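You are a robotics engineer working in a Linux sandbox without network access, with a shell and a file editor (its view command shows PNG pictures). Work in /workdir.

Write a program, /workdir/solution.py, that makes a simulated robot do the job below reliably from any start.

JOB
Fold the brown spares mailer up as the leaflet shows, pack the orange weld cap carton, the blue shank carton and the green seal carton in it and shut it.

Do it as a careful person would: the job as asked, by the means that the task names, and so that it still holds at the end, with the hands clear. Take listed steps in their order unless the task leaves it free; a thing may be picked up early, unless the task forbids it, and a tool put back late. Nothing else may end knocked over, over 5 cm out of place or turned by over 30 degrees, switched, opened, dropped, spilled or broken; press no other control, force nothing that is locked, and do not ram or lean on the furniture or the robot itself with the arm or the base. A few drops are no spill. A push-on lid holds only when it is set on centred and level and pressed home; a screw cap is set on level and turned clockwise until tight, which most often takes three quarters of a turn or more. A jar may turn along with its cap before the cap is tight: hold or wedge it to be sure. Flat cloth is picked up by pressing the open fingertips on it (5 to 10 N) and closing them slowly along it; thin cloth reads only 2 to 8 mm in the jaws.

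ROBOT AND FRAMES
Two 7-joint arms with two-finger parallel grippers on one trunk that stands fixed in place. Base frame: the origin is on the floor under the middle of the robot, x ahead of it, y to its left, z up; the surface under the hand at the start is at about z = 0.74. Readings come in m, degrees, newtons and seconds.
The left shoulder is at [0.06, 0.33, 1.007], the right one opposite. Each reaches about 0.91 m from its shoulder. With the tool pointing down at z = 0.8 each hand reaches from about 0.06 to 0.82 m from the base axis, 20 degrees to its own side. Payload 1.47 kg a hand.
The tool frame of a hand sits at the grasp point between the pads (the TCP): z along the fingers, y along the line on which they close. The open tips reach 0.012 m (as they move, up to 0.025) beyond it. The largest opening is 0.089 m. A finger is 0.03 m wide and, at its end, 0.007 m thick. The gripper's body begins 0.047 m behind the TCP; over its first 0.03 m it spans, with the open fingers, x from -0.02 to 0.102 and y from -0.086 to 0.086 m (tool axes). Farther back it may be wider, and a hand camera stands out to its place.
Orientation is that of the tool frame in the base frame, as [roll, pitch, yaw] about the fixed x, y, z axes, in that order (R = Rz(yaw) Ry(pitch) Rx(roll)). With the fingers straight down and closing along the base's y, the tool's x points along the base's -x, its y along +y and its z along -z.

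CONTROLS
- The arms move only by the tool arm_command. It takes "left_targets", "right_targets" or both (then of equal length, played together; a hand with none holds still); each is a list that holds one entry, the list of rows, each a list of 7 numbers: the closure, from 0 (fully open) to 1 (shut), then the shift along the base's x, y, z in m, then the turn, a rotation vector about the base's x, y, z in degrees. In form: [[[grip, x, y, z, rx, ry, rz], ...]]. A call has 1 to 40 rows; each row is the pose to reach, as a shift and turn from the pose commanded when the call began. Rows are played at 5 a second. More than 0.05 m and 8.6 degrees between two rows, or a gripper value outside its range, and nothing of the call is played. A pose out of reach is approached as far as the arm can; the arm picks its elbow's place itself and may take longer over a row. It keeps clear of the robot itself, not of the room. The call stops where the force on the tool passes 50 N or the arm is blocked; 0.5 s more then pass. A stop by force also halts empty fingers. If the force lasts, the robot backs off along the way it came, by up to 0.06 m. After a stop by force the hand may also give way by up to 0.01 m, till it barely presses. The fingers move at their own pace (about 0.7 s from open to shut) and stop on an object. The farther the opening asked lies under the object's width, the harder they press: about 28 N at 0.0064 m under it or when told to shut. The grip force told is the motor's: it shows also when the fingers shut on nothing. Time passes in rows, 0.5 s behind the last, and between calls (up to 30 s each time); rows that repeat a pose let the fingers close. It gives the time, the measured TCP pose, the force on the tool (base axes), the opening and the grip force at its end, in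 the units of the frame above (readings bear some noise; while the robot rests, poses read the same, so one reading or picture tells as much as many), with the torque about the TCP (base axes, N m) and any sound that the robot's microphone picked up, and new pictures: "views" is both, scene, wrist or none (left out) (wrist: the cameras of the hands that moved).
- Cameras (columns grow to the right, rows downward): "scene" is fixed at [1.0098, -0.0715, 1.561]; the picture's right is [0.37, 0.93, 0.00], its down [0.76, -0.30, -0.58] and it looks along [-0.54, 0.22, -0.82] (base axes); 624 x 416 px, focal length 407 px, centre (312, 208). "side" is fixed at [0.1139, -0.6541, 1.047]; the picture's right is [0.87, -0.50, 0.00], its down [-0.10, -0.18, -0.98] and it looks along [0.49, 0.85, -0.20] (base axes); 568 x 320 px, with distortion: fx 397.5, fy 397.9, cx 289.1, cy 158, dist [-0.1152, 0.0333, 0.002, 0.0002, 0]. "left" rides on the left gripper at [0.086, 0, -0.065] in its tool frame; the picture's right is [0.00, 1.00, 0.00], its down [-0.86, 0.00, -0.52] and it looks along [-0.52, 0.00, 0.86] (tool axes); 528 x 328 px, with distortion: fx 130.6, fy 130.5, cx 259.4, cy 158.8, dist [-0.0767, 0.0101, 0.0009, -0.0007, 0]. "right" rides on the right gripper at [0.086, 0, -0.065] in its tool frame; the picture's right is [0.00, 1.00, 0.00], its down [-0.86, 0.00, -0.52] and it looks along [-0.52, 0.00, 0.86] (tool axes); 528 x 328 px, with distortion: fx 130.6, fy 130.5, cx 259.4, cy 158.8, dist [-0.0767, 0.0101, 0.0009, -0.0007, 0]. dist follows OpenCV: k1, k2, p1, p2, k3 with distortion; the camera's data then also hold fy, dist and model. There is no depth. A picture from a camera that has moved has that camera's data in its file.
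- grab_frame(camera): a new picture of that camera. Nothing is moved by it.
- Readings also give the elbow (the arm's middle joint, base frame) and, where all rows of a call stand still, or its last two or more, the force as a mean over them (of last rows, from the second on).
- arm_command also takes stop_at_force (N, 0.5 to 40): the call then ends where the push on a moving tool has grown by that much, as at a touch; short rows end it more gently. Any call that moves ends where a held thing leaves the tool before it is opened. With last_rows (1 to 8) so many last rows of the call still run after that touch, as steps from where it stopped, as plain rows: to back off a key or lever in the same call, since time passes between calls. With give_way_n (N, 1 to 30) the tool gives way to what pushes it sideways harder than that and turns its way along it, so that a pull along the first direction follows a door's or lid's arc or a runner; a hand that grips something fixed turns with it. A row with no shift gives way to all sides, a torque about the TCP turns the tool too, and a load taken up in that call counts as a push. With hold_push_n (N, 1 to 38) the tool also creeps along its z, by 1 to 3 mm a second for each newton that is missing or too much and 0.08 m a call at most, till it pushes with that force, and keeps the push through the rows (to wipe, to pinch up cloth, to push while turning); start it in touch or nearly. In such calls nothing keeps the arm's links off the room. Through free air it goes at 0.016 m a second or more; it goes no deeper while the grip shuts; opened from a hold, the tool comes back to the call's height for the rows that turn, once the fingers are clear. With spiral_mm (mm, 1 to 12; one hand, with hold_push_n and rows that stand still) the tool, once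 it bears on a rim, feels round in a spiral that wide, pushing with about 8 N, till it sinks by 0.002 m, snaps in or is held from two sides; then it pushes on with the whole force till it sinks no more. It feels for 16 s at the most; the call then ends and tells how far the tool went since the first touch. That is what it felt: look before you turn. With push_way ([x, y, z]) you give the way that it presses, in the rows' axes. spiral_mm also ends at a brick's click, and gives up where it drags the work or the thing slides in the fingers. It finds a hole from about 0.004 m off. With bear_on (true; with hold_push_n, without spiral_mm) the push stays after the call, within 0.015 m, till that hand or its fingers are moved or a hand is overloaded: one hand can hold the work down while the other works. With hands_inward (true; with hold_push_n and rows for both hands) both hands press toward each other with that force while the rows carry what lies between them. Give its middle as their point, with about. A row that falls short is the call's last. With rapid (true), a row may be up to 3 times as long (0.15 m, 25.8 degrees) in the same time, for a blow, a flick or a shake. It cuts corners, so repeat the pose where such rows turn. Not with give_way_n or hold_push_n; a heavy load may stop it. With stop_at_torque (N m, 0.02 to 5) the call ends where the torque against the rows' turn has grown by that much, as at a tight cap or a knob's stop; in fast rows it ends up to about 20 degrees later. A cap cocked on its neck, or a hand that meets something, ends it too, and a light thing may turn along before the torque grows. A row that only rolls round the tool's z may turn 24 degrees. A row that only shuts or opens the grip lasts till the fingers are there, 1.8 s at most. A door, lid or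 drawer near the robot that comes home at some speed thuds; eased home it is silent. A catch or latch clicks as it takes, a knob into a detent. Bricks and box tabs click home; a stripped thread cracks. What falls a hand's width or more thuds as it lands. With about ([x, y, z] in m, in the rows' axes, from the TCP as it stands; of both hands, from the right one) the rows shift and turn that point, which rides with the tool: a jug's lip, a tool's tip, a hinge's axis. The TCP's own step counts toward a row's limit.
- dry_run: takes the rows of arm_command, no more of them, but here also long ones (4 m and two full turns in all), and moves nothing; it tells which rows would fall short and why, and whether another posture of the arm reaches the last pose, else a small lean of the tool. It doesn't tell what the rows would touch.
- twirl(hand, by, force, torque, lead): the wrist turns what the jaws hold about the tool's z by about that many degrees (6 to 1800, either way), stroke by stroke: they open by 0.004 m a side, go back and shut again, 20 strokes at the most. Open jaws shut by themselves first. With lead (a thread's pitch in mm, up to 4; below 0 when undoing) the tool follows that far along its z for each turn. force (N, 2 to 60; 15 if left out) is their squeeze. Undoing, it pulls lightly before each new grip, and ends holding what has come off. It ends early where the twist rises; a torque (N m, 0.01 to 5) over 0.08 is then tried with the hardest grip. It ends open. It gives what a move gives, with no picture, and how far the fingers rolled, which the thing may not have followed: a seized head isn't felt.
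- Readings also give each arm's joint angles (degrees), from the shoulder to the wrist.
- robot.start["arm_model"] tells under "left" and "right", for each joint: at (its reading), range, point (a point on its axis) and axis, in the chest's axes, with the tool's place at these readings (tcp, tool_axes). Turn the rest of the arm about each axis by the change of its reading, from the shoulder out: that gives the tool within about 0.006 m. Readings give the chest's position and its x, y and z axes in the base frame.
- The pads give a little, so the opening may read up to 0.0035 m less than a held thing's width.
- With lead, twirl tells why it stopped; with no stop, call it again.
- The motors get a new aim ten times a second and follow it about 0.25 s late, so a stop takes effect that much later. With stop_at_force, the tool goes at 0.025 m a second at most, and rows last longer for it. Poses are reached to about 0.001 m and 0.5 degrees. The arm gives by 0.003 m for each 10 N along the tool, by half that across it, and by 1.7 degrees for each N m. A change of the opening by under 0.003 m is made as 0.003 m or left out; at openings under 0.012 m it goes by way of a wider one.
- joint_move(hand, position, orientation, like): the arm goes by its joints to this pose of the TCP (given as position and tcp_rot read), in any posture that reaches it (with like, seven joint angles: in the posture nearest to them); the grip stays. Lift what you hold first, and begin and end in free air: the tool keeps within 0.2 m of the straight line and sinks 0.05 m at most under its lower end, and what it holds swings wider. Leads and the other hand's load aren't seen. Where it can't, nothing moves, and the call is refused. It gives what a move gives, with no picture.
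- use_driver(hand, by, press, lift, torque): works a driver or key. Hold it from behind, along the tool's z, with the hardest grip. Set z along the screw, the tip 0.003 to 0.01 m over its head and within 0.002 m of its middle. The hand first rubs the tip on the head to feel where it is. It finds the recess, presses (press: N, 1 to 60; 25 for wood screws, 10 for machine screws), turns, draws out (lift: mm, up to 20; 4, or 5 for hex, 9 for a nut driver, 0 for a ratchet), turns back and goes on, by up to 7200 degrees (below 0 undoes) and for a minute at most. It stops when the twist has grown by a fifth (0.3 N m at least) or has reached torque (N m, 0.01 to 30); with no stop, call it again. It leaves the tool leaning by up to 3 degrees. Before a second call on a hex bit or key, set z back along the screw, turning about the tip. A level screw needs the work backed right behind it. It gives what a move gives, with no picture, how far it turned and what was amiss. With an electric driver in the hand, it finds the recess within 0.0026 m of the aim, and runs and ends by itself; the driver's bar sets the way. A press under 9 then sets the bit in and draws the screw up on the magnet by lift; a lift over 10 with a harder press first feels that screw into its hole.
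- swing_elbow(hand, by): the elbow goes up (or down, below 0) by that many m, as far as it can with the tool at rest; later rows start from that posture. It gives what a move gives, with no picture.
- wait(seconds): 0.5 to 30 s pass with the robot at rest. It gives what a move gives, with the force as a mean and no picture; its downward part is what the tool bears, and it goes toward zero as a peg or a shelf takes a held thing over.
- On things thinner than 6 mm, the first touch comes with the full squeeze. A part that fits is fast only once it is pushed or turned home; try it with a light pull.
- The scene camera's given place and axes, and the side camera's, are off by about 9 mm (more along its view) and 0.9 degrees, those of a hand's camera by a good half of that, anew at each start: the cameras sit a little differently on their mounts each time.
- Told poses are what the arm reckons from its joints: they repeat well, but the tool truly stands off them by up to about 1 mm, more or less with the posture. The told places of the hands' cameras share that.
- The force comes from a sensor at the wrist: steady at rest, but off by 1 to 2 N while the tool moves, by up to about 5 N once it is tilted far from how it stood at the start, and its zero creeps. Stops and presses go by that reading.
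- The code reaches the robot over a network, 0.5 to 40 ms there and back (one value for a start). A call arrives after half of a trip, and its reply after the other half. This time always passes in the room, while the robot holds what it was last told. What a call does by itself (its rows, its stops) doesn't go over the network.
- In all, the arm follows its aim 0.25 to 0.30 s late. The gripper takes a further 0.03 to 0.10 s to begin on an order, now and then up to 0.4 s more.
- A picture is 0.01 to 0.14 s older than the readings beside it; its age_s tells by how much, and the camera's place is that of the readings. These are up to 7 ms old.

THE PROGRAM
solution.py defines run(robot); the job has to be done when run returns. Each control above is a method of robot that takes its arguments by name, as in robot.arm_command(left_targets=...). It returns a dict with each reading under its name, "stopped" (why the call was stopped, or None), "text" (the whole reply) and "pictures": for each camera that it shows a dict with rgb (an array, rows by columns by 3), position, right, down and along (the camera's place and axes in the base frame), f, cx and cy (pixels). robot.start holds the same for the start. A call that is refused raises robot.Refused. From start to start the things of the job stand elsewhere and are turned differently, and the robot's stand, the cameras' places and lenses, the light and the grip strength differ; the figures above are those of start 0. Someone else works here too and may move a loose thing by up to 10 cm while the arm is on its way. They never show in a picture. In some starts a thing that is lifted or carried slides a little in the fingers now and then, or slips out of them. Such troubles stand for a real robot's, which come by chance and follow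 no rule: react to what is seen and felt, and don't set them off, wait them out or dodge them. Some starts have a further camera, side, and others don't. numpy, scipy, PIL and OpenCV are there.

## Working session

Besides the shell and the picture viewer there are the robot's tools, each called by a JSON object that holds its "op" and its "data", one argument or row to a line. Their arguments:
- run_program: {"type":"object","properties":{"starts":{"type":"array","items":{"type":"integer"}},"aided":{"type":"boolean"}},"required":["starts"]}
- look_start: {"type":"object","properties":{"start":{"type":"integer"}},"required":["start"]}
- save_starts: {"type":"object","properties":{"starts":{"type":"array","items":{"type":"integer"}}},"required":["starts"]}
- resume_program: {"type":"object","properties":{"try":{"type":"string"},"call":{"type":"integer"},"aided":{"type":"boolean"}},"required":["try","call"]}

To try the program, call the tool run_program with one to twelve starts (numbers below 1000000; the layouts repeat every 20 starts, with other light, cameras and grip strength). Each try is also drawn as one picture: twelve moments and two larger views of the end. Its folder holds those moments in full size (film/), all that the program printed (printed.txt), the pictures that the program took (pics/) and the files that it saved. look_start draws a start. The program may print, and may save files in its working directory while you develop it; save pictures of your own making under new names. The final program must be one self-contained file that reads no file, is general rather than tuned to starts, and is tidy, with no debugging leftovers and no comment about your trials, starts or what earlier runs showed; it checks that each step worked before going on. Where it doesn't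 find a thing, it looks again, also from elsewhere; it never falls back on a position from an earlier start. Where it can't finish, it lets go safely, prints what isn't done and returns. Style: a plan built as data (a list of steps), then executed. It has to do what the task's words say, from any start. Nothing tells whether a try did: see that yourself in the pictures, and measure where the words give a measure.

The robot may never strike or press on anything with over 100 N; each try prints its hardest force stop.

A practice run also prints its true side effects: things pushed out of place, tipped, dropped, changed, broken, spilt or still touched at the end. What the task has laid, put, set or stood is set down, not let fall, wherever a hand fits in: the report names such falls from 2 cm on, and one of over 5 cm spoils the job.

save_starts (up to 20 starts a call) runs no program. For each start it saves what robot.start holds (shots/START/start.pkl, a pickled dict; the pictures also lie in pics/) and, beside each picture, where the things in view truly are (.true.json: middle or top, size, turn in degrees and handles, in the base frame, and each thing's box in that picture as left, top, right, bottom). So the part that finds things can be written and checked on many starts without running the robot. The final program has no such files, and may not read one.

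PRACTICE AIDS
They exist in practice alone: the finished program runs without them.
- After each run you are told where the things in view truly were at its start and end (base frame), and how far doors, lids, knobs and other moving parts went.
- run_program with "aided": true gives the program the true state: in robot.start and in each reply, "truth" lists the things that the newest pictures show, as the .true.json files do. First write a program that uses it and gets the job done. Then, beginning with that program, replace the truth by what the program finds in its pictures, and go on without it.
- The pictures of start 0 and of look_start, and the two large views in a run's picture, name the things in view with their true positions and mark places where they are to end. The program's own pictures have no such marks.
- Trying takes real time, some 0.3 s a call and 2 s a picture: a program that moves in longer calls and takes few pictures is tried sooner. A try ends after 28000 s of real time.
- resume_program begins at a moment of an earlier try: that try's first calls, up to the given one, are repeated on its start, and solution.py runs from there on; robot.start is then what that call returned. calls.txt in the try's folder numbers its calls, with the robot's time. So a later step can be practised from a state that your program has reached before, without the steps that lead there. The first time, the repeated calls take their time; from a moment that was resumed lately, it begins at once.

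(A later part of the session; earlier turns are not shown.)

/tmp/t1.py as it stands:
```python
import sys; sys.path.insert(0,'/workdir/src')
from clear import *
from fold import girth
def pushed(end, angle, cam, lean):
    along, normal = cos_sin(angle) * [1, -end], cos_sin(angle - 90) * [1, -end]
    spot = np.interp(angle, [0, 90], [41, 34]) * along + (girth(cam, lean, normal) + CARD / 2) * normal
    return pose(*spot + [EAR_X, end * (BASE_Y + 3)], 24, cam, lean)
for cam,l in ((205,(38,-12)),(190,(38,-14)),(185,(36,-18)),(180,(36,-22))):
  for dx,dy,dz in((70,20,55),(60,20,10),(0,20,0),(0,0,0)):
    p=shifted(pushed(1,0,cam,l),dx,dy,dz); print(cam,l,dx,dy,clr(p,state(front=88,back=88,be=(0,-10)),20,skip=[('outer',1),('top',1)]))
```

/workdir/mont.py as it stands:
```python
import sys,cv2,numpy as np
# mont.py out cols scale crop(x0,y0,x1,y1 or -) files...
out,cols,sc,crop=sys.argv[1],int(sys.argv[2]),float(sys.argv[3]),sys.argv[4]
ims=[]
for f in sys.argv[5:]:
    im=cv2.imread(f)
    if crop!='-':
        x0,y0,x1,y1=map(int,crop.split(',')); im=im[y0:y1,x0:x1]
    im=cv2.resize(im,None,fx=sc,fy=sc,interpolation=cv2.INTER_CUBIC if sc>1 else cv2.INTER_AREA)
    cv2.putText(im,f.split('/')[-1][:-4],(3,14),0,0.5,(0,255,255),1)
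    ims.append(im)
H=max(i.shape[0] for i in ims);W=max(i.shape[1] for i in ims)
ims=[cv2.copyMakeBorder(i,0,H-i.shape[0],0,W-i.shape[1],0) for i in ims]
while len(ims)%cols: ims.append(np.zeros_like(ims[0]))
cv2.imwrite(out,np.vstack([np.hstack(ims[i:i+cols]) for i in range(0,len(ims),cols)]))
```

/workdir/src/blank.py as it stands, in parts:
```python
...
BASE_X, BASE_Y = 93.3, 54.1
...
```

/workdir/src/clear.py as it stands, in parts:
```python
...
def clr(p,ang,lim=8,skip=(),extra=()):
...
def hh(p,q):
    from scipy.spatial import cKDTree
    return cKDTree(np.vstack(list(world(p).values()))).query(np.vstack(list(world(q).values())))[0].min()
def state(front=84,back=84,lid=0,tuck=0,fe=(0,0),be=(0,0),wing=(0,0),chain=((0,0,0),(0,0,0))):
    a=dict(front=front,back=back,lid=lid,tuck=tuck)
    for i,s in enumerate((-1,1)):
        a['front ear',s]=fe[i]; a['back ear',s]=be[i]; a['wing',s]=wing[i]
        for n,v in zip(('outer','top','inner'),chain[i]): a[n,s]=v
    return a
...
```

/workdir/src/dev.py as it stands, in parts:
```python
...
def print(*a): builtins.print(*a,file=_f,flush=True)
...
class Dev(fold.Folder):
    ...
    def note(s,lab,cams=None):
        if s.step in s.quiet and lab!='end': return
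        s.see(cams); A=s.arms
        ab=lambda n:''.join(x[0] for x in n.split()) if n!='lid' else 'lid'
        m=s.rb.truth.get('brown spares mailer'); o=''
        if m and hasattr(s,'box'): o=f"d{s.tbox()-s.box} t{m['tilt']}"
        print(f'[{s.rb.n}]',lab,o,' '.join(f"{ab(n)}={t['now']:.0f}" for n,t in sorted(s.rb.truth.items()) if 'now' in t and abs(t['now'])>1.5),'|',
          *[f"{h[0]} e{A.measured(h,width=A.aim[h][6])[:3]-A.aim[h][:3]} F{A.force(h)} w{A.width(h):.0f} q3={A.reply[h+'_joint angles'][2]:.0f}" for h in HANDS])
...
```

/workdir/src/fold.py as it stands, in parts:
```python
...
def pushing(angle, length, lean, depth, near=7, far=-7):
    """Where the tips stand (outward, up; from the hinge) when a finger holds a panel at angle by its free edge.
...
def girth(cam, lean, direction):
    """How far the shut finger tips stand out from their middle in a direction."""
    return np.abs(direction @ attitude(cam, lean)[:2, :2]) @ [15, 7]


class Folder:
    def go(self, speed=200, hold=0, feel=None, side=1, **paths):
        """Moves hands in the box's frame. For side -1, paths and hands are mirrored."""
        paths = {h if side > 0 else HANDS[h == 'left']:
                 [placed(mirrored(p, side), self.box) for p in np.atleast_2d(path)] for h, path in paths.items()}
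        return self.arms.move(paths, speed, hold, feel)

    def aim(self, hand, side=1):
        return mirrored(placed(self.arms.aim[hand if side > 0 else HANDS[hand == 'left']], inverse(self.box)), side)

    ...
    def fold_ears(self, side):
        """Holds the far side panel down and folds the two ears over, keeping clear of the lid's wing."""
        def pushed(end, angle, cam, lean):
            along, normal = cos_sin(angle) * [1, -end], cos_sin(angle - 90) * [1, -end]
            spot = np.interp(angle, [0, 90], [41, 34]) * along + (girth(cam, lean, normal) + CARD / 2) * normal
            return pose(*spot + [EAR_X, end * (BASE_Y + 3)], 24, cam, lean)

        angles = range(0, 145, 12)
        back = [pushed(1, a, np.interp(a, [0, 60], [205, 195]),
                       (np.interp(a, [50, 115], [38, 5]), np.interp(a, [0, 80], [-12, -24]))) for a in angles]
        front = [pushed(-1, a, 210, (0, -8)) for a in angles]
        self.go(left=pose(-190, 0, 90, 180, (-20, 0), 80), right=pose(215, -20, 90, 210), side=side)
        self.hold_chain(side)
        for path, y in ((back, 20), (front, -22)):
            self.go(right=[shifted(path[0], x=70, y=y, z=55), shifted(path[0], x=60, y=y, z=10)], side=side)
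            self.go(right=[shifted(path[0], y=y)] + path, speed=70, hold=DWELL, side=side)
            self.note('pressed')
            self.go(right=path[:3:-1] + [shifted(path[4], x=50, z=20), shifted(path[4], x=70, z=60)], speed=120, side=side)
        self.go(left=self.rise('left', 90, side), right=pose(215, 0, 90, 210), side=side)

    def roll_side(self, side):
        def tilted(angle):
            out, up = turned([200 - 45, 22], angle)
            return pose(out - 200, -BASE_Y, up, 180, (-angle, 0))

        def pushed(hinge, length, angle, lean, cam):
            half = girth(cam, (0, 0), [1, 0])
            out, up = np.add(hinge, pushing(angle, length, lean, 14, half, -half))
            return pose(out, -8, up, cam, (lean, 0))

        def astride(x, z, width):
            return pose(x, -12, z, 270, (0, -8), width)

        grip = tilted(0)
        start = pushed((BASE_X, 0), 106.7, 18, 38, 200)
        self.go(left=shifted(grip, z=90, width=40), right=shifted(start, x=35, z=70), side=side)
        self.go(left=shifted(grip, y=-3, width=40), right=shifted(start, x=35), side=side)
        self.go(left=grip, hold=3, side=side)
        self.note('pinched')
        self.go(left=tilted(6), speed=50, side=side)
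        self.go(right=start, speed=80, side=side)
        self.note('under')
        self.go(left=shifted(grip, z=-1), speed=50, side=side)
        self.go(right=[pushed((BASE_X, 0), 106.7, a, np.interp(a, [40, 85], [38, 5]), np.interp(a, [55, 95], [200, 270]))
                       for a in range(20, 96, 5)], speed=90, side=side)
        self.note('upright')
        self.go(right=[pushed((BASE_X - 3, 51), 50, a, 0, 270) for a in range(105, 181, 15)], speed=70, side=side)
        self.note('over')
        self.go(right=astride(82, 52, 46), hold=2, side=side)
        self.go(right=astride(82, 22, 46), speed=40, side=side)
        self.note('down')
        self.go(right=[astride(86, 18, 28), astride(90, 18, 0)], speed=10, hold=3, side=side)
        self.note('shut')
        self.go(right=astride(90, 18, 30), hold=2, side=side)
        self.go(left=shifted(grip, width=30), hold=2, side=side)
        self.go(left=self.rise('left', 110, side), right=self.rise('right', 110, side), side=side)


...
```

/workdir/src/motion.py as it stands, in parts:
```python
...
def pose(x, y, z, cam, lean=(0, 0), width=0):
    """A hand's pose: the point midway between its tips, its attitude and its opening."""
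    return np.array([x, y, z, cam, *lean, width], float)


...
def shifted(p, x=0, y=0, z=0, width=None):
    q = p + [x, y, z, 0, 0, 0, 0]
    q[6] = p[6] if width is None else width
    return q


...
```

View /workdir/runs/035_start11/film.png

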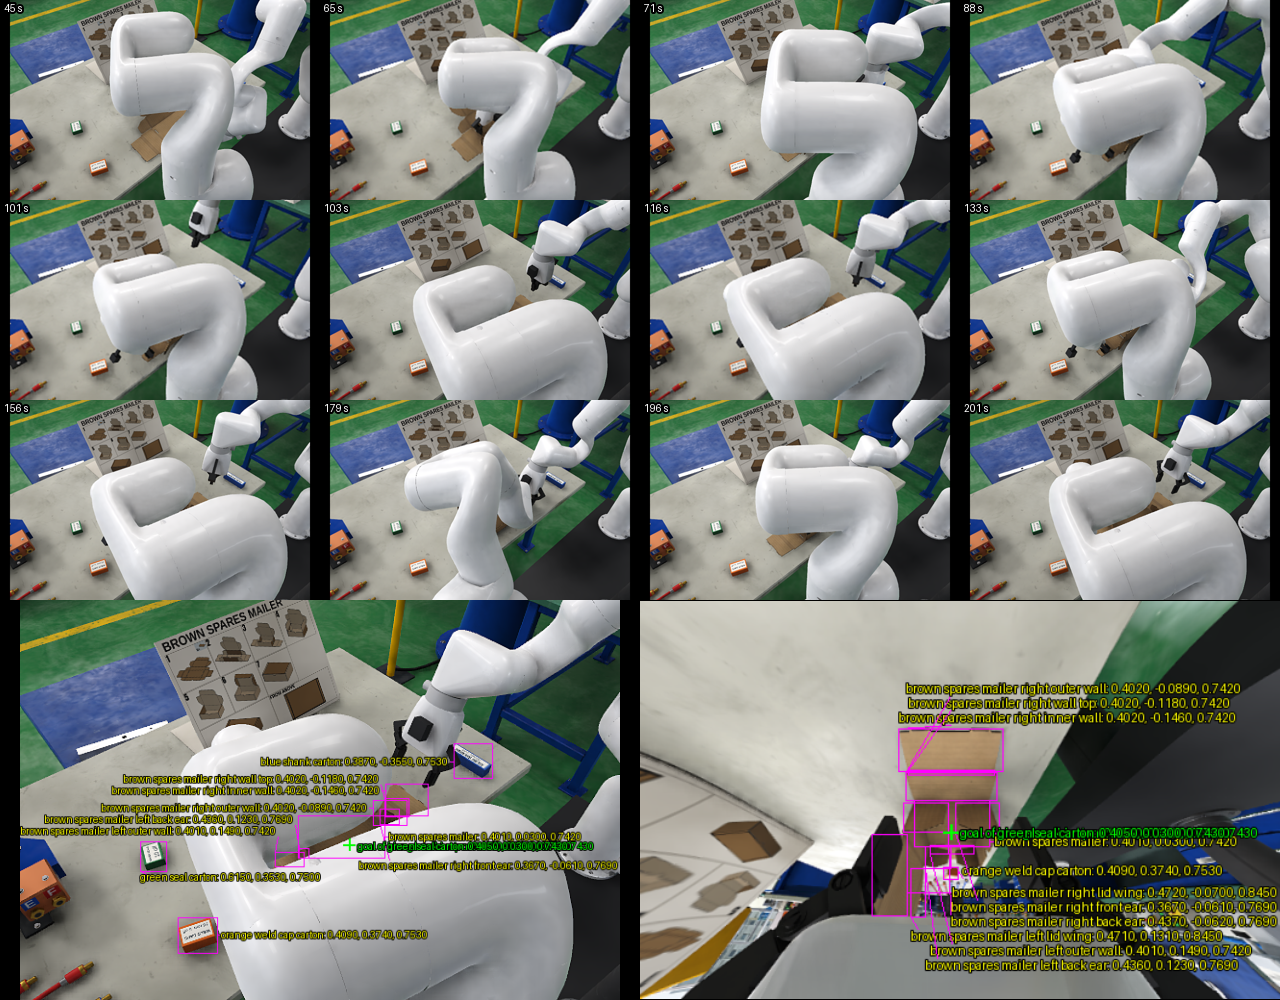

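```bash
cd /workdir; sed -i 's/for cam,l in .*/for cam,l in ((190,(44,-12)),(190,(46,-10))):/; s/((70,20,55),(60,20,10),(0,20,0),(0,0,0))/((0,18,0),(0,0,0))/' /tmp/t1.py; python3 /tmp/t1.py
cd src; python3 - <<'EOF'
s=open('fold.py').read()
s=s.replace('''pushed(1, a, np.interp(a, [0, 60], [205, 195]),
                       (np.interp(a, [50, 115], [38, 5]), np.interp(a, [0, 80], [-12, -24]))) for a in angles]''','''pushed(1, a, 188, (np.interp(a, [0, 50, 115], [45, 38, 5]), np.interp(a, [0, 80], [-12, -24])))
                for a in angles]''')
s=s.replace("((back, 20), (front, -22))","((back, 18), (front, -22))")
open('fold.py','w').write(s)
EOF
python3 fake.py fold_ears | cut -c1-250
cat > /tmp/t2.py <<'EOF'
import sys; sys.path.insert(0,'/workdir/src')
from clear import *
from fold import *
def pushed(hinge, length, angle, lean, cam):
    half = girth(cam, (0, 0), [1, 0])
    out, up = np.add(hinge, pushing(angle, length, lean, 14, half, -half))
    return pose(out, -8, up, cam, (lean, 0))
grip=pose(-45,-BASE_Y,22,180)
def S(*c): return state(88,88,fe=(85,85),be=(85,85),chain=((0,0,0),c))
print(clr(grip,S(0,0,0),12),'|',clr(shifted(grip,width=40),S(0,0,0),12))
for a in range(20,96,15):
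    p=pushed((BASE_X, 0), 106.7, a, np.interp(a, [40, 85], [38, 5]), np.interp(a, [55, 95], [200, 270])); print(a,p[:6],clr(p,S(min(a,90),0,0),12),round(hh(p,grip)))
for a in range(105,181,15):
    p=pushed((BASE_X - 3, 51), 50, a, 0, 270); print(a,p[:6],clr(p,S(90,(a-90)/2,(a-90)/2),12),round(hh(p,grip)))
for x,z,w in ((82,52,46),(82,22,46),(90,18,14)):
    p=pose(x,-12,z,270,(0,-8),w); print(p,clr(p,S(90,70,70),12),round(hh(p,grip)))
EOF
python3 /tmp/t2.py
```

```text
190 (44, -12) 0 18 tip/back ear+:6 cam/wing+:11
190 (44, -12) 0 0 tip/back ear+:-1 cam/wing+:14 tip/inner+:17
190 (46, -10) 0 18 tip/back ear+:6 cam/wing+:14
190 (46, -10) 0 0 tip/back ear+:-1 cam/wing+:16 tip/inner+:17
190 fold_ears 1 l: q4 151..155 q5 -13..55 q6 23..46 q7 58..131 r: q4 136..171 q5 -149..127 q6 -4..47 q7 -177..179 BAD 5 [('right', 40, 10, [21, 8, 0, 148, 110, 29, 179], [433.0, -132.0, 782.0])]
190 fold_ears -1 l: q4 131..174 q5 -15..169 q6 -19..49 q7 -177..179 r: q4 148..152 q5 1..56 q6 22..42 q7 -94..81 BAD 5 [('left', 52, 10, [17, 7, 0, 150, 107, 31, 179], [433.0, 152.0, 782.0])]
370 fold_ears 1 l: q4 138..143 q5 -14..46 q6 27..46 q7 63..127 r: q4 98..142 q5 -178..180 q6 -53..48 q7 -177..156 BAD 8 [('right', 40, 12, [29, 15, 0, 136, 111, 13, -177], [488.0, -118.0, 784.0])]
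370 fold_ears -1 l: q4 114..162 q5 -13..145 q6 -21..50 q7 -178..155 r: q4 99..108 q5 -179..-146 q6 -53..-38 q7 -176..171 BAD 8 [('right', 48, 0, [17, 27, 0, 99, -179, -53, 83], [469.0, -204.0, 855.0])]
370 roll_side -1 l: q4 126..140 q5 -11..60 q6 23..54 q7 -162..-114 r: q4 87..105 q5 -180..-158 q6 -60..-45 q7 -91..-50 BAD 14 [('right', 60, 4, [35, 29, 0, 93, -177, -56, -57], [423.0, -58.0, 871.0])]
370 roll_side 1 l: q4 129..137 q5 -7..10 q6 30..48 q7 -135..128 r: q4 81..114 q5 -180..174 q6 -59..-40 q7 -172..170 BAD 8 [('right', 74, 0, [39, 31, 0, 89, -179, -59, -58], [416.0, -41.0, 874.0])]
tip/front:-1 | 
20 [198.4  -8.   15.5 200.   38.    0. ] tip/inner+:-1 155
35 [185.8  -8.   40.4 200.   38.    0. ] tip/inner+:-1 143
50 [169.9  -8.   61.9 200.   30.7   0. ] tip/inner+:-1 113
65 [150.   -8.   79.  217.5  19.7   0. ] tip/inner+:-1 80
80 [123.7  -8.   90.5 243.8   8.7   0. ] tip/inner+:-1 63
95 [ 93.4  -8.   93.2 270.    5.    0. ] tip/inner+:-1 38
105 [ 89.2  -8.   87.5 270.    0.    0. ] tip/inner+:-1 27
120 [ 80.4  -8.   84.2 270.    0.    0. ] tip/inner+:-1 19
135 [ 72.7  -8.   78.7 270.    0.    0. ] tip/inner+:-1 11
150 [ 66.7  -8.   71.5 270.    0.    0. ] body/tuck:12 tip/inner+:-1 6
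165 [ 62.9  -8.   62.9 270.    0.    0. ] body/tuck:12 tip/inner+:-1 1
180 [ 61.3  -8.   53.7 270.    0.    0. ] body/lid:11 body/tuck:11 tip/inner+:-1 1
[ 82. -12.  52. 270.   0.  -8.  46.] tip/front ear+:12 tip/outer+:10 tip/top+:10 2
[ 82. -12.  22. 270.   0.  -8.  46.] tip/front ear+:9 tip/back ear+:9 tip/outer+:10 tip/top+:10 tip/inner+:-1 5
[ 90. -12.  18. 270.   0.  -8.  14.] tip/front ear+:1 tip/back ear+:2 tip/outer+:2 knuckle/outer+:9 tip/top+:2 knuckle/top+:8 tip/inner+:-1 knuckle/inner+:8 25
```

```bash
cd /workdir/src; python3 - <<'EOF'
s=open('fold.py').read()
a=s.index("        def tilted(angle)"); b=s.index("        def pushed(hinge")
s=s[:a]+s[b:]
s=s.replace("grip = tilted(0)","grip = pose(-56, -BASE_Y, 24, 180, (-16, 0))")
s=s.replace("self.go(left=tilted(6), speed=50, side=side)","self.go(left=shifted(grip, z=28), speed=50, side=side)")
s=s.replace('''        self.go(left=shifted(grip, z=90, width=40), right=shifted(start, x=35, z=70), side=side)
        self.go(left=shifted(grip, y=-3, width=40), right=shifted(start, x=35), side=side)
''','''        self.go(left=shifted(grip, y=-5, z=70, width=40), right=shifted(start, x=35, z=70), side=side)
        self.go(left=shifted(grip, y=-5, width=40), right=shifted(start, x=35), speed=50, side=side)
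''')
open('fold.py','w').write(s)
s=open('dev.py').read()
open('dev.py','w').write(s)
EOF
cd ..; ./D "resume=(35,11),stop=12,cams=('left',)"
```

```text
(no output)
```

{"op": "resume_program", "data": {
  "try": "035_start11",
  "call": 83,
  "aided": true
}}

```text
start 11: the program ran to its end; ended at 226 s after 21 calls; force stops 0; side effects: none; picture: runs/036_start11/film.png
truly, at the start (base frame, m): brown spares mailer middle [0.445, 0.05, 0.741], turned -99.0 degrees; orange weld cap carton middle [0.409, 0.374, 0.753], turned 71.0 degrees; brown spares mailer inside top [0.449, 0.05, 0.743], turned -99.0 degrees; blue shank carton middle [0.387, -0.355, 0.753], turned 2.0 degrees; green seal carton middle [0.615, 0.353, 0.75], turned -17.0 degrees; brown spares mailer right wall top middle [0.422, -0.096, 0.741], turned to 0.0 degrees (shut 90.0, open 0.0); brown spares mailer right inner wall middle [0.418, -0.124, 0.741], turned to 0.0 degrees (shut 90.0, open 0.0); brown spares mailer right outer wall middle [0.427, -0.067, 0.741], turned to -0.0 degrees (shut 90.0, open 0.0); brown spares mailer right back ear middle [0.505, -0.074, 0.741], turned to 0.0 degrees (shut 90.0, open 0.0); brown spares mailer right front ear middle [0.35, -0.049, 0.741], turned to -0.0 degrees (shut 90.0, open 0.0); brown spares mailer left inner wall middle [0.473, 0.224, 0.741], turned to 0.0 degrees (shut 90.0, open 0.0); brown spares mailer right lid wing middle [0.586, -0.074, 0.741], turned to 0.0 degrees (shut 90.0, open 0.0); brown spares mailer left wall top middle [0.468, 0.196, 0.741], turned to 0.0 degrees (shut 90.0, open 0.0); brown spares mailer back wall middle [0.524, 0.038, 0.741], turned to -0.0 degrees (shut 90.0, open 0.0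); brown spares mailer left back ear middle [0.54, 0.15, 0.741], turned to 0.0 degrees (shut 90.0, open 0.0); brown spares mailer left outer wall middle [0.464, 0.168, 0.741], turned to -0.0 degrees (shut 90.0, open 0.0)
truly, at the end (base frame, m): brown spares mailer middle [0.401, 0.03, 0.741], turned -90.0 degrees; orange weld cap carton middle [0.409, 0.374, 0.753], turned 71.0 degrees; brown spares mailer inside top [0.405, 0.03, 0.743], turned -90.0 degrees; blue shank carton middle [0.387, -0.355, 0.753], turned 2.0 degrees; green seal carton middle [0.615, 0.353, 0.75], turned -17.0 degrees; brown spares mailer left lid wing middle [0.476, 0.13, 0.844], turned to 0.2 degrees (shut 90.0, open 0.0); brown spares mailer left front ear middle [0.369, 0.121, 0.767], turned to 85.5 degrees (shut 90.0, open 0.0); brown spares mailer right front ear middle [0.37, -0.062, 0.767], turned to 86.2 degrees (shut 90.0, open 0.0); brown spares mailer left back ear middle [0.437, 0.122, 0.77], turned to 83.1 degrees (shut 90.0, open 0.0); brown spares mailer front wall middle [0.346, 0.03, 0.767], turned to 87.3 degrees (shut 90.0, open 0.0); brown spares mailer lid middle [0.476, 0.03, 0.843], turned to 0.5 degrees (shut 90.0, open 0.0); brown spares mailer left outer wall middle [0.401, 0.149, 0.742], turned to 0.4 degrees (shut 90.0, open 0.0); brown spares mailer right lid wing middle [0.476, -0.071, 0.844], turned to 0.0 degrees (shut 90.0, open 0.0); brown spares mailer right back ear middle [0.437, -0.063, 0.77], turned to 84.0 degrees (shut 90.0, open 0.0); brown spares mailer tuck flap middle [0.489, 0.03, 0.916], turned to 1.1 degrees (shut 90.0, open 0.0); brown spares mailer left wall top middle [0.401, 0.177, 0.742], turned to -0.4 degrees (shut 90.0, open 0.0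)
truly, parts that move: brown spares mailer right wall top turns from 90 (shut) to 0 (open) degrees: 0 at the start, -0.1 to 0.3 on the way, -0.1 at the end; brown spares mailer right inner wall turns from 90 (shut) to 0 (open) degrees: 0 at the start, 0 to 0.2 on the way, 0.1 at the end; brown spares mailer right outer wall turns from 90 (shut) to 0 (open) degrees: -0 at the start, -0 to 0.6 on the way, 0.2 at the end; brown spares mailer right back ear turns from 90 (shut) to 0 (open) degrees: 0 at the start, -27.4 to 143.1 on the way, 84 at the end; brown spares mailer right front ear turns from 90 (shut) to 0 (open) degrees: -0 at the start, -37.1 to 147 on the way, 86.2 at the end; brown spares mailer left inner wall turns from 90 (shut) to 0 (open) degrees: 0 at the start, -0.5 to 0.2 on the way, -0.5 at the end; brown spares mailer right lid wing turns from 90 (shut) to 0 (open) degrees: 0 at the start, 0 to 0 on the way, 0 at the end; brown spares mailer left wall top turns from 90 (shut) to 0 (open) degrees: 0 at the start, -0.8 to 0 on the way, -0.4 at the end
```

```bash
cd /workdir; ./L | cut -c1-260
```

```text
== 11 roll_side [-1] @83
[87] pinched d[1. -1. 0.] t0 bw=79 fw=90 rbe=84 rfe=86 | l e[-0.4 0.1 -0.5] F[1.1 0.9 -0.9] w0 q3=-32 r e[-0.2 -0.1 0.1] F[-0.3 0.2 0.3] w3 q3=148
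[90] under d[1. -1. 0.] t11 bw=79 fw=79 lbe=83 lfe=86 low=-3 rbe=84 rfe=86 | l e[-0.9 0.1 0.2] F[-0.8 1.3 -0.1] w0 q3=-28 r e[-0.2 0.7 -0.8] F[2.2 0.3 -0.5] w3 q3=144
[93] upright d[0. 0. 0.] t0 fw=90 lbe=83 lfe=86 rbe=84 rfe=86 | l e[0.1 0.3 0.2] F[0.4 0. 0.] w0 q3=-6 r e[-0.6 0.5 0.8] F[-0.2 0. 4.8] w3 q3=146
[95] over d[0. 0. 0.] t0 bw=78 fw=90 lbe=83 lfe=86 rbe=84 rfe=86 | l e[0.1 -0.3 -0.] F[0. -0.3 0.5] w0 q3=-2 r e[-0.6 0.6 0.7] F[0.7 -0.5 6.2] w3 q3=146
[98] down d[0. 0. 0.] t0 fw=90 lbe=83 lfe=86 rbe=84 rfe=86 | l e[-0.1 -0.2 0.] F[0.3 0.5 0.2] w46 q3=-3 r e[-0.5 0.6 0.7] F[-0.4 0.5 4.4] w3 q3=146
[100] shut d[1. 0. 0.] t0 fw=90 lbe=83 lfe=90 rbe=84 rfe=86 | l e[0.4 0.2 0.4] F[0.3 0.2 0.8] w3 q3=-3 r e[-0.3 0.5 0.6] F[0.5 0.1 4.3] w3 q3=146
[104] end d[0. 0. 0.] t0 fw=87 lbe=83 lfe=86 rbe=84 rfe=86 | l e[-0.3 0. -0.1] F[-0.1 0.1 0.4] w30 q3=-2 r e[-0.5 0.1 0.1] F[-0.6 0.2 -0.1] w30 q3=147
== 12 roll_side [1] @104
```

```bash
cd /workdir/src; python3 - <<'EOF'
s=open('fold.py').read()
s=s.replace("self.go(left=shifted(grip, z=28), speed=50, side=side)","self.go(left=shifted(grip, z=30) + [0, -4, 0, 0, -4, -10, 0], speed=50, side=side)")
open('fold.py','w').write(s)
EOF
cd ..; ./D "resume=(35,11),stop=12,cams=('left',)"
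```

```text
(no output)
```

{"op": "resume_program", "data": {
  "try": "035_start11",
  "call": 83,
  "aided": true
}}

```text
start 11: the program ran to its end; ended at 228 s after 22 calls; force stops 0; side effects: none; picture: runs/037_start11/film.png
truly, at the start (base frame, m): brown spares mailer middle [0.445, 0.05, 0.741], turned -99.0 degrees; orange weld cap carton middle [0.409, 0.374, 0.753], turned 71.0 degrees; brown spares mailer inside top [0.449, 0.05, 0.743], turned -99.0 degrees; blue shank carton middle [0.387, -0.355, 0.753], turned 2.0 degrees; green seal carton middle [0.615, 0.353, 0.75], turned -17.0 degrees; brown spares mailer right wall top middle [0.422, -0.096, 0.741], turned to 0.0 degrees (shut 90.0, open 0.0); brown spares mailer right inner wall middle [0.418, -0.124, 0.741], turned to 0.0 degrees (shut 90.0, open 0.0); brown spares mailer right outer wall middle [0.427, -0.067, 0.741], turned to -0.0 degrees (shut 90.0, open 0.0); brown spares mailer right back ear middle [0.505, -0.074, 0.741], turned to 0.0 degrees (shut 90.0, open 0.0); brown spares mailer right front ear middle [0.35, -0.049, 0.741], turned to -0.0 degrees (shut 90.0, open 0.0); brown spares mailer left inner wall middle [0.473, 0.224, 0.741], turned to 0.0 degrees (shut 90.0, open 0.0); brown spares mailer right lid wing middle [0.586, -0.074, 0.741], turned to 0.0 degrees (shut 90.0, open 0.0); brown spares mailer left wall top middle [0.468, 0.196, 0.741], turned to 0.0 degrees (shut 90.0, open 0.0); brown spares mailer back wall middle [0.524, 0.038, 0.741], turned to -0.0 degrees (shut 90.0, open 0.0); brown spares mailer left back ear middle [0.54, 0.15, 0.741], turned to 0.0 degrees (shut 90.0, open 0.0); brown spares mailer left outer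 wall middle [0.464, 0.168, 0.741], turned to -0.0 degrees (shut 90.0, open 0.0)
truly, at the end (base frame, m): brown spares mailer middle [0.396, 0.049, 0.741], turned -91.0 degrees; orange weld cap carton middle [0.409, 0.374, 0.753], turned 71.0 degrees; brown spares mailer inside top [0.4, 0.049, 0.743], turned -91.0 degrees; blue shank carton middle [0.387, -0.355, 0.753], turned 2.0 degrees; green seal carton middle [0.615, 0.353, 0.75], turned -17.0 degrees; brown spares mailer left inner wall middle [0.398, 0.155, 0.803], turned to 52.0 degrees (shut 90.0, open 0.0); brown spares mailer left lid wing middle [0.46, 0.149, 0.846], turned to 0.2 degrees (shut 90.0, open 0.0); brown spares mailer lid middle [0.459, 0.048, 0.845], turned to 0.6 degrees (shut 90.0, open 0.0); brown spares mailer left wall top middle [0.398, 0.175, 0.784], turned to 40.4 degrees (shut 90.0, open 0.0); brown spares mailer right front ear middle [0.363, -0.045, 0.767], turned to 78.1 degrees (shut 90.0, open 0.0); brown spares mailer left front ear middle [0.366, 0.141, 0.767], turned to 85.6 degrees (shut 90.0, open 0.0); brown spares mailer tuck flap middle [0.464, 0.048, 0.919], turned to 1.1 degrees (shut 90.0, open 0.0); brown spares mailer right lid wing middle [0.457, -0.052, 0.846], turned to 0.0 degrees (shut 90.0, open 0.0); brown spares mailer left back ear middle [0.43, 0.141, 0.768], turned to 83.3 degrees (shut 90.0, open 0.0); brown spares mailer left outer wall middle [0.398, 0.159, 0.761], turned to 49.8 degrees (shut 90.0, open 0.0); brown spares mailer right back ear middle [0.428, -0.044, 0.768], turned to 83.8 degrees (shut 90.0, open 0.0)
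truly, parts that move: brown spares mailer right wall top turns from 90 (shut) to 0 (open) degrees: 0 at the start, -0.1 to 0.5 on the way, 0.5 at the end; brown spares mailer right inner wall turns from 90 (shut) to 0 (open) degrees: 0 at the start, 0 to 0.1 on the way, 0.1 at the end; brown spares mailer right outer wall turns from 90 (shut) to 0 (open) degrees: -0 at the start, -0 to 1.2 on the way, 0.9 at the end; brown spares mailer right back ear turns from 90 (shut) to 0 (open) degrees: 0 at the start, 0 to 84.1 on the way, 83.8 at the end; brown spares mailer right front ear turns from 90 (shut) to 0 (open) degrees: -0 at the start, -0 to 86.2 on the way, 78.1 at the end; brown spares mailer left inner wall turns from 90 (shut) to 0 (open) degrees: 0 at the start, 0 to 98.2 on the way, 52 at the end; brown spares mailer right lid wing turns from 90 (shut) to 0 (open) degrees: 0 at the start, 0 to 0 on the way, 0 at the end; brown spares mailer left wall top turns from 90 (shut) to 0 (open) degrees: 0 at the start, -0.1 to 74.3 on the way, 40.4 at the end
```

```bash
cd /workdir; ./L | cut -c1-260; R=$(ls -d runs/* | tail -1); python3 mont.py v/a.png 3 0.8 - $(ls $R/pics/*left.png | tail -7 | head -6)
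```

```text
== 11 roll_side [-1] @83
[87] pinched d[0. -1. 0.] t0 bw=80 fw=90 rbe=84 rfe=86 | l e[-0.1 0.3 -0.4] F[1.1 0.9 -0.8] w0 q3=-32 r e[-0.3 -0.1 -0.8] F[-0.2 0.3 -0.1] w3 q3=148
[90] under d[-1. -1. -1.] t13 fw=68 lbe=83 lfe=86 rbe=84 rfe=86 | l e[0.2 -0.1 -0.1] F[0.6 1.2 -0.9] w0 q3=-28 r e[-0.1 -0.2 -0.6] F[-0.3 0.3 -0.7] w3 q3=148
[93] upright d[1. 0. 0.] t0 fw=90 lbe=90 lfe=90 liw=6 low=90 lwt=7 rbe=84 rfe=86 | l e[0.1 0.1 0.3] F[-0.7 0.6 0.4] w0 q3=-6 r e[0.3 -0.2 -0.] F[0.7 -0.4 -0.2] w3 q3=145
[95] over d[2. 0. 0.] t0 fw=90 lbe=91 lfe=90 liw=45 low=90 lwt=51 rbe=84 rfe=86 | l e[0.9 0.3 1.6] F[-1.4 0.4 4.1] w0 q3=-2 r e[0.6 -0.3 0.1] F[2.3 -0.6 -0.1] w3 q3=145
[98] down d[0. -1. 0.] t0 bw=86 fw=90 lbe=117 lfe=114 liw=87 low=92 lwt=32 rbe=84 rfe=86 | l e[10. 4.1 16.1] F[2.6 -3.3 27.8] w52 q3=-2 r e[-0.8 -0.2 0.1] F[-2.4 -0.1 -1.5] w3 q3=145
[100] shut d[-1. -2. 1.] t0 bw=86 fw=90 lbe=89 lfe=89 liw=98 low=89 lwt=74 rbe=84 rfe=86 | l e[2.6 1.5 1.9] F[2.4 2.8 4.7] w33 q3=-3 r e[-0.9 -0.8 0.2] F[-2.5 -1.5 -1.] w3 q3=145
 stop 103 stopped in row 3 (left hand): the held thing left the tool; the commanded pose is now the measured one
[105] end d[-19. -5. -1.] t0 fw=87 lbe=83 lfe=86 liw=52 low=50 rbe=84 rfe=78 | l e[-0.3 -0.1 0.2] F[0.2 0.6 0.2] w29 q3=-3 r e[0. -0.5 0.2] F[0.1 0. -0.2] w30 q3=146
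== 12 roll_side [1] @105
```

View /workdir/v/a.png

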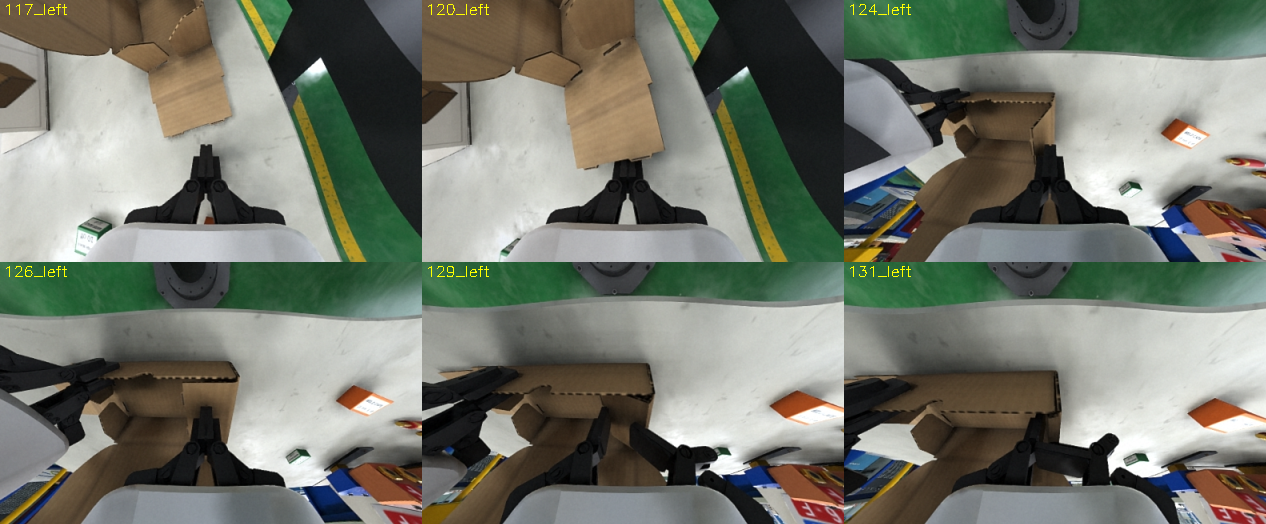

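```bash
cd /workdir/src; python3 - <<'EOF'
s=open('fold.py').read()
a=s.index("        self.go(right=[pushed((BASE_X - 3, 51)"); b=s.index("        self.go(left=shifted(grip, width=30)")
s=s[:a]+'''        self.go(right=shifted(self.aim('right', side), x=20, width=40), speed=25, hold=1, side=side)
        self.go(right=[shifted(pushed((BASE_X - 3, 53), 50, a, 0, 270), x=20, width=40) for a in range(105, 166, 15)],
                speed=70, side=side)
        self.note('over')
        self.go(right=[astride(80, 45, 40), astride(80, 22, 40)], speed=40, side=side)
        self.note('down')
        self.go(right=[astride(84, 16, 26), astride(90, 16, 10)], speed=10, hold=3, side=side)
        self.note('near')
        self.go(right=astride(90, 16, 0), hold=3, side=side)
        self.note('shut')
        self.go(right=astride(90, 16, 30), hold=2, side=side)
        self.note('open')
'''+s[b:]
s=s.replace("return pose(x, -12, z, 270, (0, -8), width)","return pose(x, -8, z, 270, (0, -5), width)")
open('fold.py','w').write(s)
EOF
cd ..; ./D "resume=(35,11),stop=12,cams=('left',)"
```

```text
(no output)
```

{"op": "resume_program", "data": {
  "try": "035_start11",
  "call": 83,
  "aided": true
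}}

```text
start 11: the program ran to its end; ended at 229 s after 24 calls; force stops 0; side effects: spares mailer front is still touched; spares mailer left side is still touched; spares mailer left inner is still touched; picture: runs/038_start11/film.png
truly, at the start (base frame, m): brown spares mailer middle [0.445, 0.05, 0.741], turned -99.0 degrees; orange weld cap carton middle [0.409, 0.374, 0.753], turned 71.0 degrees; brown spares mailer inside top [0.449, 0.05, 0.743], turned -99.0 degrees; blue shank carton middle [0.387, -0.355, 0.753], turned 2.0 degrees; green seal carton middle [0.615, 0.353, 0.75], turned -17.0 degrees; brown spares mailer right wall top middle [0.422, -0.096, 0.741], turned to 0.0 degrees (shut 90.0, open 0.0); brown spares mailer right inner wall middle [0.418, -0.124, 0.741], turned to 0.0 degrees (shut 90.0, open 0.0); brown spares mailer right outer wall middle [0.427, -0.067, 0.741], turned to -0.0 degrees (shut 90.0, open 0.0); brown spares mailer right back ear middle [0.505, -0.074, 0.741], turned to 0.0 degrees (shut 90.0, open 0.0); brown spares mailer right front ear middle [0.35, -0.049, 0.741], turned to -0.0 degrees (shut 90.0, open 0.0); brown spares mailer left inner wall middle [0.473, 0.224, 0.741], turned to 0.0 degrees (shut 90.0, open 0.0); brown spares mailer right lid wing middle [0.586, -0.074, 0.741], turned to 0.0 degrees (shut 90.0, open 0.0); brown spares mailer left wall top middle [0.468, 0.196, 0.741], turned to 0.0 degrees (shut 90.0, open 0.0); brown spares mailer back wall middle [0.524, 0.038, 0.741], turned to -0.0 degrees (shut 90.0, open 0.0); brown spares mailer left back ear middle [0.54, 0.15, 0.741], turned to 0.0 degrees (shut 90.0, open 0.0); brown spares mailer left outer wall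 middle [0.464, 0.168, 0.741], turned to -0.0 degrees (shut 90.0, open 0.0)
truly, at the end (base frame, m): brown spares mailer middle [0.366, 0.046, 0.805], turned -96.0 degrees; orange weld cap carton middle [0.409, 0.374, 0.753], turned 71.0 degrees; blue shank carton middle [0.387, -0.355, 0.753], turned 2.0 degrees; green seal carton middle [0.615, 0.353, 0.75], turned -17.0 degrees; brown spares mailer left front ear middle [0.376, 0.128, 0.862], turned to 88.8 degrees (shut 90.0, open 0.0); brown spares mailer left wall top middle [0.418, 0.128, 0.851], turned to 56.1 degrees (shut 90.0, open 0.0); brown spares mailer left inner wall middle [0.402, 0.113, 0.838], turned to 88.6 degrees (shut 90.0, open 0.0); brown spares mailer left outer wall middle [0.397, 0.134, 0.835], turned to 86.8 degrees (shut 90.0, open 0.0); brown spares mailer right front ear middle [0.356, -0.05, 0.835], turned to 86.1 degrees (shut 90.0, open 0.0); brown spares mailer front wall middle [0.35, 0.039, 0.866], turned to 81.7 degrees (shut 90.0, open 0.0); brown spares mailer right outer wall middle [0.354, -0.071, 0.788], turned to 2.2 degrees (shut 90.0, open 0.0); brown spares mailer right back ear middle [0.398, -0.048, 0.781], turned to 83.9 degrees (shut 90.0, open 0.0); brown spares mailer right wall top middle [0.351, -0.1, 0.785], turned to 0.6 degrees (shut 90.0, open 0.0); brown spares mailer left lid wing middle [0.5, 0.129, 0.829], turned to 0.2 degrees (shut 90.0, open 0.0); brown spares mailer back wall middle [0.422, 0.044, 0.776], turned to 81.7 degrees (shut 90.0, open 0.0); brown spares mailer right inner wall middle [0.349, -0.128, 0.781], turned to 0.4 degrees (shut 90.0, open 0.0)
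truly, parts that move: brown spares mailer right wall top turns from 90 (shut) to 0 (open) degrees: 0 at the start, -0.1 to 0.6 on the way, 0.6 at the end; brown spares mailer right inner wall turns from 90 (shut) to 0 (open) degrees: 0 at the start, 0 to 0.4 on the way, 0.4 at the end; brown spares mailer right outer wall turns from 90 (shut) to 0 (open) degrees: -0 at the start, -0 to 2.2 on the way, 2.2 at the end; brown spares mailer right back ear turns from 90 (shut) to 0 (open) degrees: 0 at the start, 0 to 84.1 on the way, 83.9 at the end; brown spares mailer right front ear turns from 90 (shut) to 0 (open) degrees: -0 at the start, -0 to 86.2 on the way, 86.1 at the end; brown spares mailer left inner wall turns from 90 (shut) to 0 (open) degrees: 0 at the start, 0 to 110.1 on the way, 88.6 at the end; brown spares mailer right lid wing turns from 90 (shut) to 0 (open) degrees: 0 at the start, 0 to 0 on the way, 0 at the end; brown spares mailer left wall top turns from 90 (shut) to 0 (open) degrees: 0 at the start, -0.1 to 74.8 on the way, 56.1 at the end
```

```bash
cd /workdir; ./L | cut -c1-260; R=$(ls -d runs/* | tail -1); python3 mont.py v/a.png 3 1.3 130,60,400,270 $(ls $R/pics/*left.png | tail -6)
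```

```text
== 11 roll_side [-1] @83
[87] pinched d[0. -1. 0.] t0 bw=80 fw=90 rbe=84 rfe=86 | l e[-0.2 0.3 -0.5] F[1. 0.8 -0.8] w0 q3=-32 r e[-0.5 -0.1 -0.1] F[-0.2 -0.1 -0.2] w3 q3=148
[90] under d[-1. -1. -1.] t14 fw=67 lbe=83 lfe=86 rbe=84 rfe=86 | l e[-0.2 0.1 0.2] F[0.6 0.9 -0.8] w0 q3=-28 r e[-0.6 0.1 0.2] F[-0.4 0.6 -0.5] w3 q3=149
[93] upright d[0. 0. 0.] t0 fw=90 lbe=90 lfe=90 liw=7 low=90 lwt=8 rbe=84 rfe=86 | l e[0.2 -0.2 -0.2] F[-0.7 0.4 0.5] w0 q3=-6 r e[-0.1 0.4 0.4] F[-0.5 0.6 2.6] w3 q3=145
[96] over d[1. 0. 0.] t0 fw=90 lbe=91 lfe=90 liw=25 low=90 lwt=48 rbe=84 rfe=86 | l e[0.3 0.3 1.4] F[-0.7 -0.5 3.3] w40 q3=-3 r e[-0. 0.5 0.9] F[0.7 0.2 3.9] w3 q3=145
[98] down d[1. 0. 0.] t0 bw=81 fw=90 lbe=91 lfe=89 liw=67 low=89 lwt=75 rbe=84 rfe=86 | l e[0.2 -0.6 0.6] F[1.3 0.3 2.1] w40 q3=-2 r e[-0.3 0.2 0.8] F[0.4 0.2 3.1] w3 q3=146
[100] near d[0. 0. 0.] t0 fw=90 lbe=90 lfe=90 liw=108 low=90 lwt=70 rbe=84 rfe=86 | l e[0. 0.2 -0.6] F[2.6 -0.2 0.5] w11 q3=-3 r e[-0.8 0.5 0.6] F[-2.2 0.1 2.2] w3 q3=146
[102] shut d[1. 0. 0.] t0 fw=90 lbe=90 lfe=90 liw=110 low=90 lwt=70 rbe=84 rfe=86 | l e[0. 0.1 -0.2] F[0.9 -0.2 0.9] w9 q3=-3 r e[-0.4 0.1 0.6] F[-1.3 0.3 2.6] w3 q3=146
[104] open d[0. 0. 0.] t0 fw=90 lbe=89 lfe=89 liw=99 low=89 lwt=65 rbe=84 rfe=86 | l e[0.4 0.2 -0.3] F[1.2 0.4 1.2] w30 q3=-3 r e[-0.4 -0.1 0.6] F[-0.5 -0. 2.6] w3 q3=146
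[107] end d[-16. -35. -6.] t53 bw=82 fw=82 lbe=89 lfe=89 low=87 lwt=56 rbe=84 rfe=86 row=2 | l e[-0.1 -0.1 -0.7] F[-0.3 0.7 -0.3] w31 q3=-2 r e[-0.7 0.2 -0.6] F[0.3 -0.3 0.2] w30 q3=147
== 12 roll_side [1] @107
```

```bash
cd /workdir/src; python3 - <<'EOF'
s=open('fold.py').read()
a=s.index("        self.go(right=[astride(84, 16, 26)"); b=s.index("        self.go(left=shifted(grip, width=30)")
s=s[:a]+'''        self.go(right=[astride(84, 22, 26), astride(90, 22, 10), astride(90, 22, 0)], speed=10, hold=3, side=side)
        self.note('shut')
        self.go(right=astride(90, 16, 0), speed=10, hold=3, side=side)
        self.note('push')
        self.go(right=astride(90, 9, 0), speed=10, hold=3, side=side)
        self.note('push')
        self.go(right=astride(90, 9, 36), hold=3, side=side)
        self.note('open')
        return
'''+s[b:]
open('fold.py','w').write(s)
EOF
cd ..; ./D "resume=(35,11),stop=12,cams=('left',),quiet=()"; sed -i "s/^        if s.step in s.quiet and lab!='end': return/        if lab in s.quiet or s.step in s.quiet and lab!='end': return/" src/dev.py;  ./D "resume=(35,11),stop=12,cams=('left',),quiet=('pinched','under','upright','over')"
```

```text
(no output)
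```

{"op": "resume_program", "data": {
  "try": "035_start11",
  "call": 83,
  "aided": true
}}

```text
start 11: the program ran to its end; ended at 230 s after 20 calls; force stops 0; side effects: spares mailer front is still touched; spares mailer left inner is still touched; picture: runs/039_start11/film.png
truly, at the start (base frame, m): brown spares mailer middle [0.445, 0.05, 0.741], turned -99.0 degrees; orange weld cap carton middle [0.409, 0.374, 0.753], turned 71.0 degrees; brown spares mailer inside top [0.449, 0.05, 0.743], turned -99.0 degrees; blue shank carton middle [0.387, -0.355, 0.753], turned 2.0 degrees; green seal carton middle [0.615, 0.353, 0.75], turned -17.0 degrees; brown spares mailer right wall top middle [0.422, -0.096, 0.741], turned to 0.0 degrees (shut 90.0, open 0.0); brown spares mailer right inner wall middle [0.418, -0.124, 0.741], turned to 0.0 degrees (shut 90.0, open 0.0); brown spares mailer right outer wall middle [0.427, -0.067, 0.741], turned to -0.0 degrees (shut 90.0, open 0.0); brown spares mailer right back ear middle [0.505, -0.074, 0.741], turned to 0.0 degrees (shut 90.0, open 0.0); brown spares mailer right front ear middle [0.35, -0.049, 0.741], turned to -0.0 degrees (shut 90.0, open 0.0); brown spares mailer left inner wall middle [0.473, 0.224, 0.741], turned to 0.0 degrees (shut 90.0, open 0.0); brown spares mailer right lid wing middle [0.586, -0.074, 0.741], turned to 0.0 degrees (shut 90.0, open 0.0); brown spares mailer left wall top middle [0.468, 0.196, 0.741], turned to 0.0 degrees (shut 90.0, open 0.0); brown spares mailer back wall middle [0.524, 0.038, 0.741], turned to -0.0 degrees (shut 90.0, open 0.0); brown spares mailer left back ear middle [0.54, 0.15, 0.741], turned to 0.0 degrees (shut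 90.0, open 0.0); brown spares mailer left outer wall middle [0.464, 0.168, 0.741], turned to -0.0 degrees (shut 90.0, open 0.0)
truly, at the end (base frame, m): brown spares mailer middle [0.401, 0.03, 0.742], turned -90.0 degrees; orange weld cap carton middle [0.409, 0.374, 0.753], turned 71.0 degrees; brown spares mailer inside top [0.405, 0.03, 0.743], turned -90.0 degrees; blue shank carton middle [0.387, -0.355, 0.753], turned 2.0 degrees; green seal carton middle [0.615, 0.353, 0.75], turned -17.0 degrees; brown spares mailer left wall top middle [0.4, 0.122, 0.794], turned to 60.4 degrees (shut 90.0, open 0.0); brown spares mailer left inner wall middle [0.4, 0.109, 0.773], turned to 96.0 degrees (shut 90.0, open 0.0); brown spares mailer left outer wall middle [0.4, 0.125, 0.767], turned to 88.0 degrees (shut 90.0, open 0.0); brown spares mailer left front ear middle [0.37, 0.12, 0.766], turned to 89.3 degrees (shut 90.0, open 0.0); brown spares mailer right front ear middle [0.37, -0.061, 0.766], turned to 86.2 degrees (shut 90.0, open 0.0); brown spares mailer left back ear middle [0.434, 0.121, 0.769], turned to 89.1 degrees (shut 90.0, open 0.0); brown spares mailer front wall middle [0.347, 0.03, 0.767], turned to 89.9 degrees (shut 90.0, open 0.0); brown spares mailer right outer wall middle [0.401, -0.089, 0.742], turned to 0.9 degrees (shut 90.0, open 0.0); brown spares mailer right back ear middle [0.435, -0.062, 0.769], turned to 84.0 degrees (shut 90.0, open 0.0); brown spares mailer left lid wing middle [0.468, 0.131, 0.845], turned to 0.2 degrees (shut 90.0, open 0.0); brown spares mailer right wall top middle [0.401, -0.118, 0.742], turned to 0.4 degrees (shut 90.0, open 0.0)
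truly, parts that move: brown spares mailer right wall top turns from 90 (shut) to 0 (open) degrees: 0 at the start, -0.1 to 0.4 on the way, 0.4 at the end; brown spares mailer right inner wall turns from 90 (shut) to 0 (open) degrees: 0 at the start, 0 to 0.1 on the way, 0.1 at the end; brown spares mailer right outer wall turns from 90 (shut) to 0 (open) degrees: -0 at the start, -0 to 1.3 on the way, 0.9 at the end; brown spares mailer right back ear turns from 90 (shut) to 0 (open) degrees: 0 at the start, 0 to 84.1 on the way, 84 at the end; brown spares mailer right front ear turns from 90 (shut) to 0 (open) degrees: -0 at the start, -0 to 86.2 on the way, 86.2 at the end; brown spares mailer left inner wall turns from 90 (shut) to 0 (open) degrees: 0 at the start, 0 to 110.6 on the way, 96 at the end; brown spares mailer right lid wing turns from 90 (shut) to 0 (open) degrees: 0 at the start, 0 to 0 on the way, 0 at the end; brown spares mailer left wall top turns from 90 (shut) to 0 (open) degrees: 0 at the start, -0.1 to 74.3 on the way, 60.4 at the end
```

```bash
cd /workdir; ./L | cut -c1-260; R=$(ls -d runs/* | tail -1); python3 mont.py v/a.png 3 1.3 130,60,400,270 $(ls $R/pics/*left.png | tail -6)
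```

```text
== 11 roll_side [-1] @83
[94] down d[0. 0. 0.] t0 bw=81 fw=90 lbe=92 lfe=89 liw=66 low=89 lwt=74 rbe=84 rfe=86 | l e[0.3 -0.1 1.1] F[1.1 0.4 2.3] w40 q3=-2 r e[-0.7 -0.1 0.1] F[-0.5 0.2 -1.1] w3 q3=146
[96] shut d[0. 0. 0.] t0 fw=90 lbe=90 lfe=90 liw=111 low=90 lwt=70 rbe=84 rfe=86 | l e[-0.3 -0.4 -0.3] F[0.4 0.1 0.3] w9 q3=-3 r e[-0.3 0. 0.2] F[-0.4 0.2 0.3] w3 q3=146
[98] push d[1. 0. 0.] t0 fw=90 lbe=90 lfe=90 liw=111 low=90 lwt=70 rbe=84 rfe=86 | l e[0.4 0.2 5.4] F[-2.9 -3.7 12.] w9 q3=-3 r e[0.2 0.3 0.1] F[0.8 1.2 -0.2] w3 q3=146
[100] push d[1. 0. 0.] t0 fw=90 lbe=90 lfe=90 liw=110 low=90 lwt=70 rbe=84 rfe=86 | l e[0.6 0.9 11.7] F[-5.8 -8.4 26.7] w9 q3=-3 r e[0.3 0.3 0.2] F[1.5 1.9 -0.4] w3 q3=146
[102] open d[0. 0. 0.] t0 fw=90 lbe=89 lfe=89 liw=96 low=88 lwt=60 rbe=84 rfe=86 | l e[0.3 0.6 11.7] F[1.1 0.1 0.6] w36 q3=-3 r e[-0.7 -0.1 0.2] F[-1.1 0.6 -0.4] w3 q3=146
[103] end d[0. 0. 0.] t0 fw=90 lbe=89 lfe=89 liw=96 low=88 lwt=60 rbe=84 rfe=86 | l e[0.3 0.6 11.7] F[1.1 0.1 0.6] w36 q3=-3 r e[-0.7 -0.1 0.2] F[-1.1 0.6 -0.4] w3 q3=146
== 12 roll_side [1] @103
```

```bash
cd /workdir; tail -8 runs/039_start11/calls.txt | cut -c1-400
```

```text
96 223.6 s grab_frame
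97 225.3 s arm_command
98 225.3 s grab_frame
99 227.3 s arm_command
100 227.3 s grab_frame
101 229.9 s arm_command
102 229.9 s grab_frame
103 229.9 s grab_frame
```

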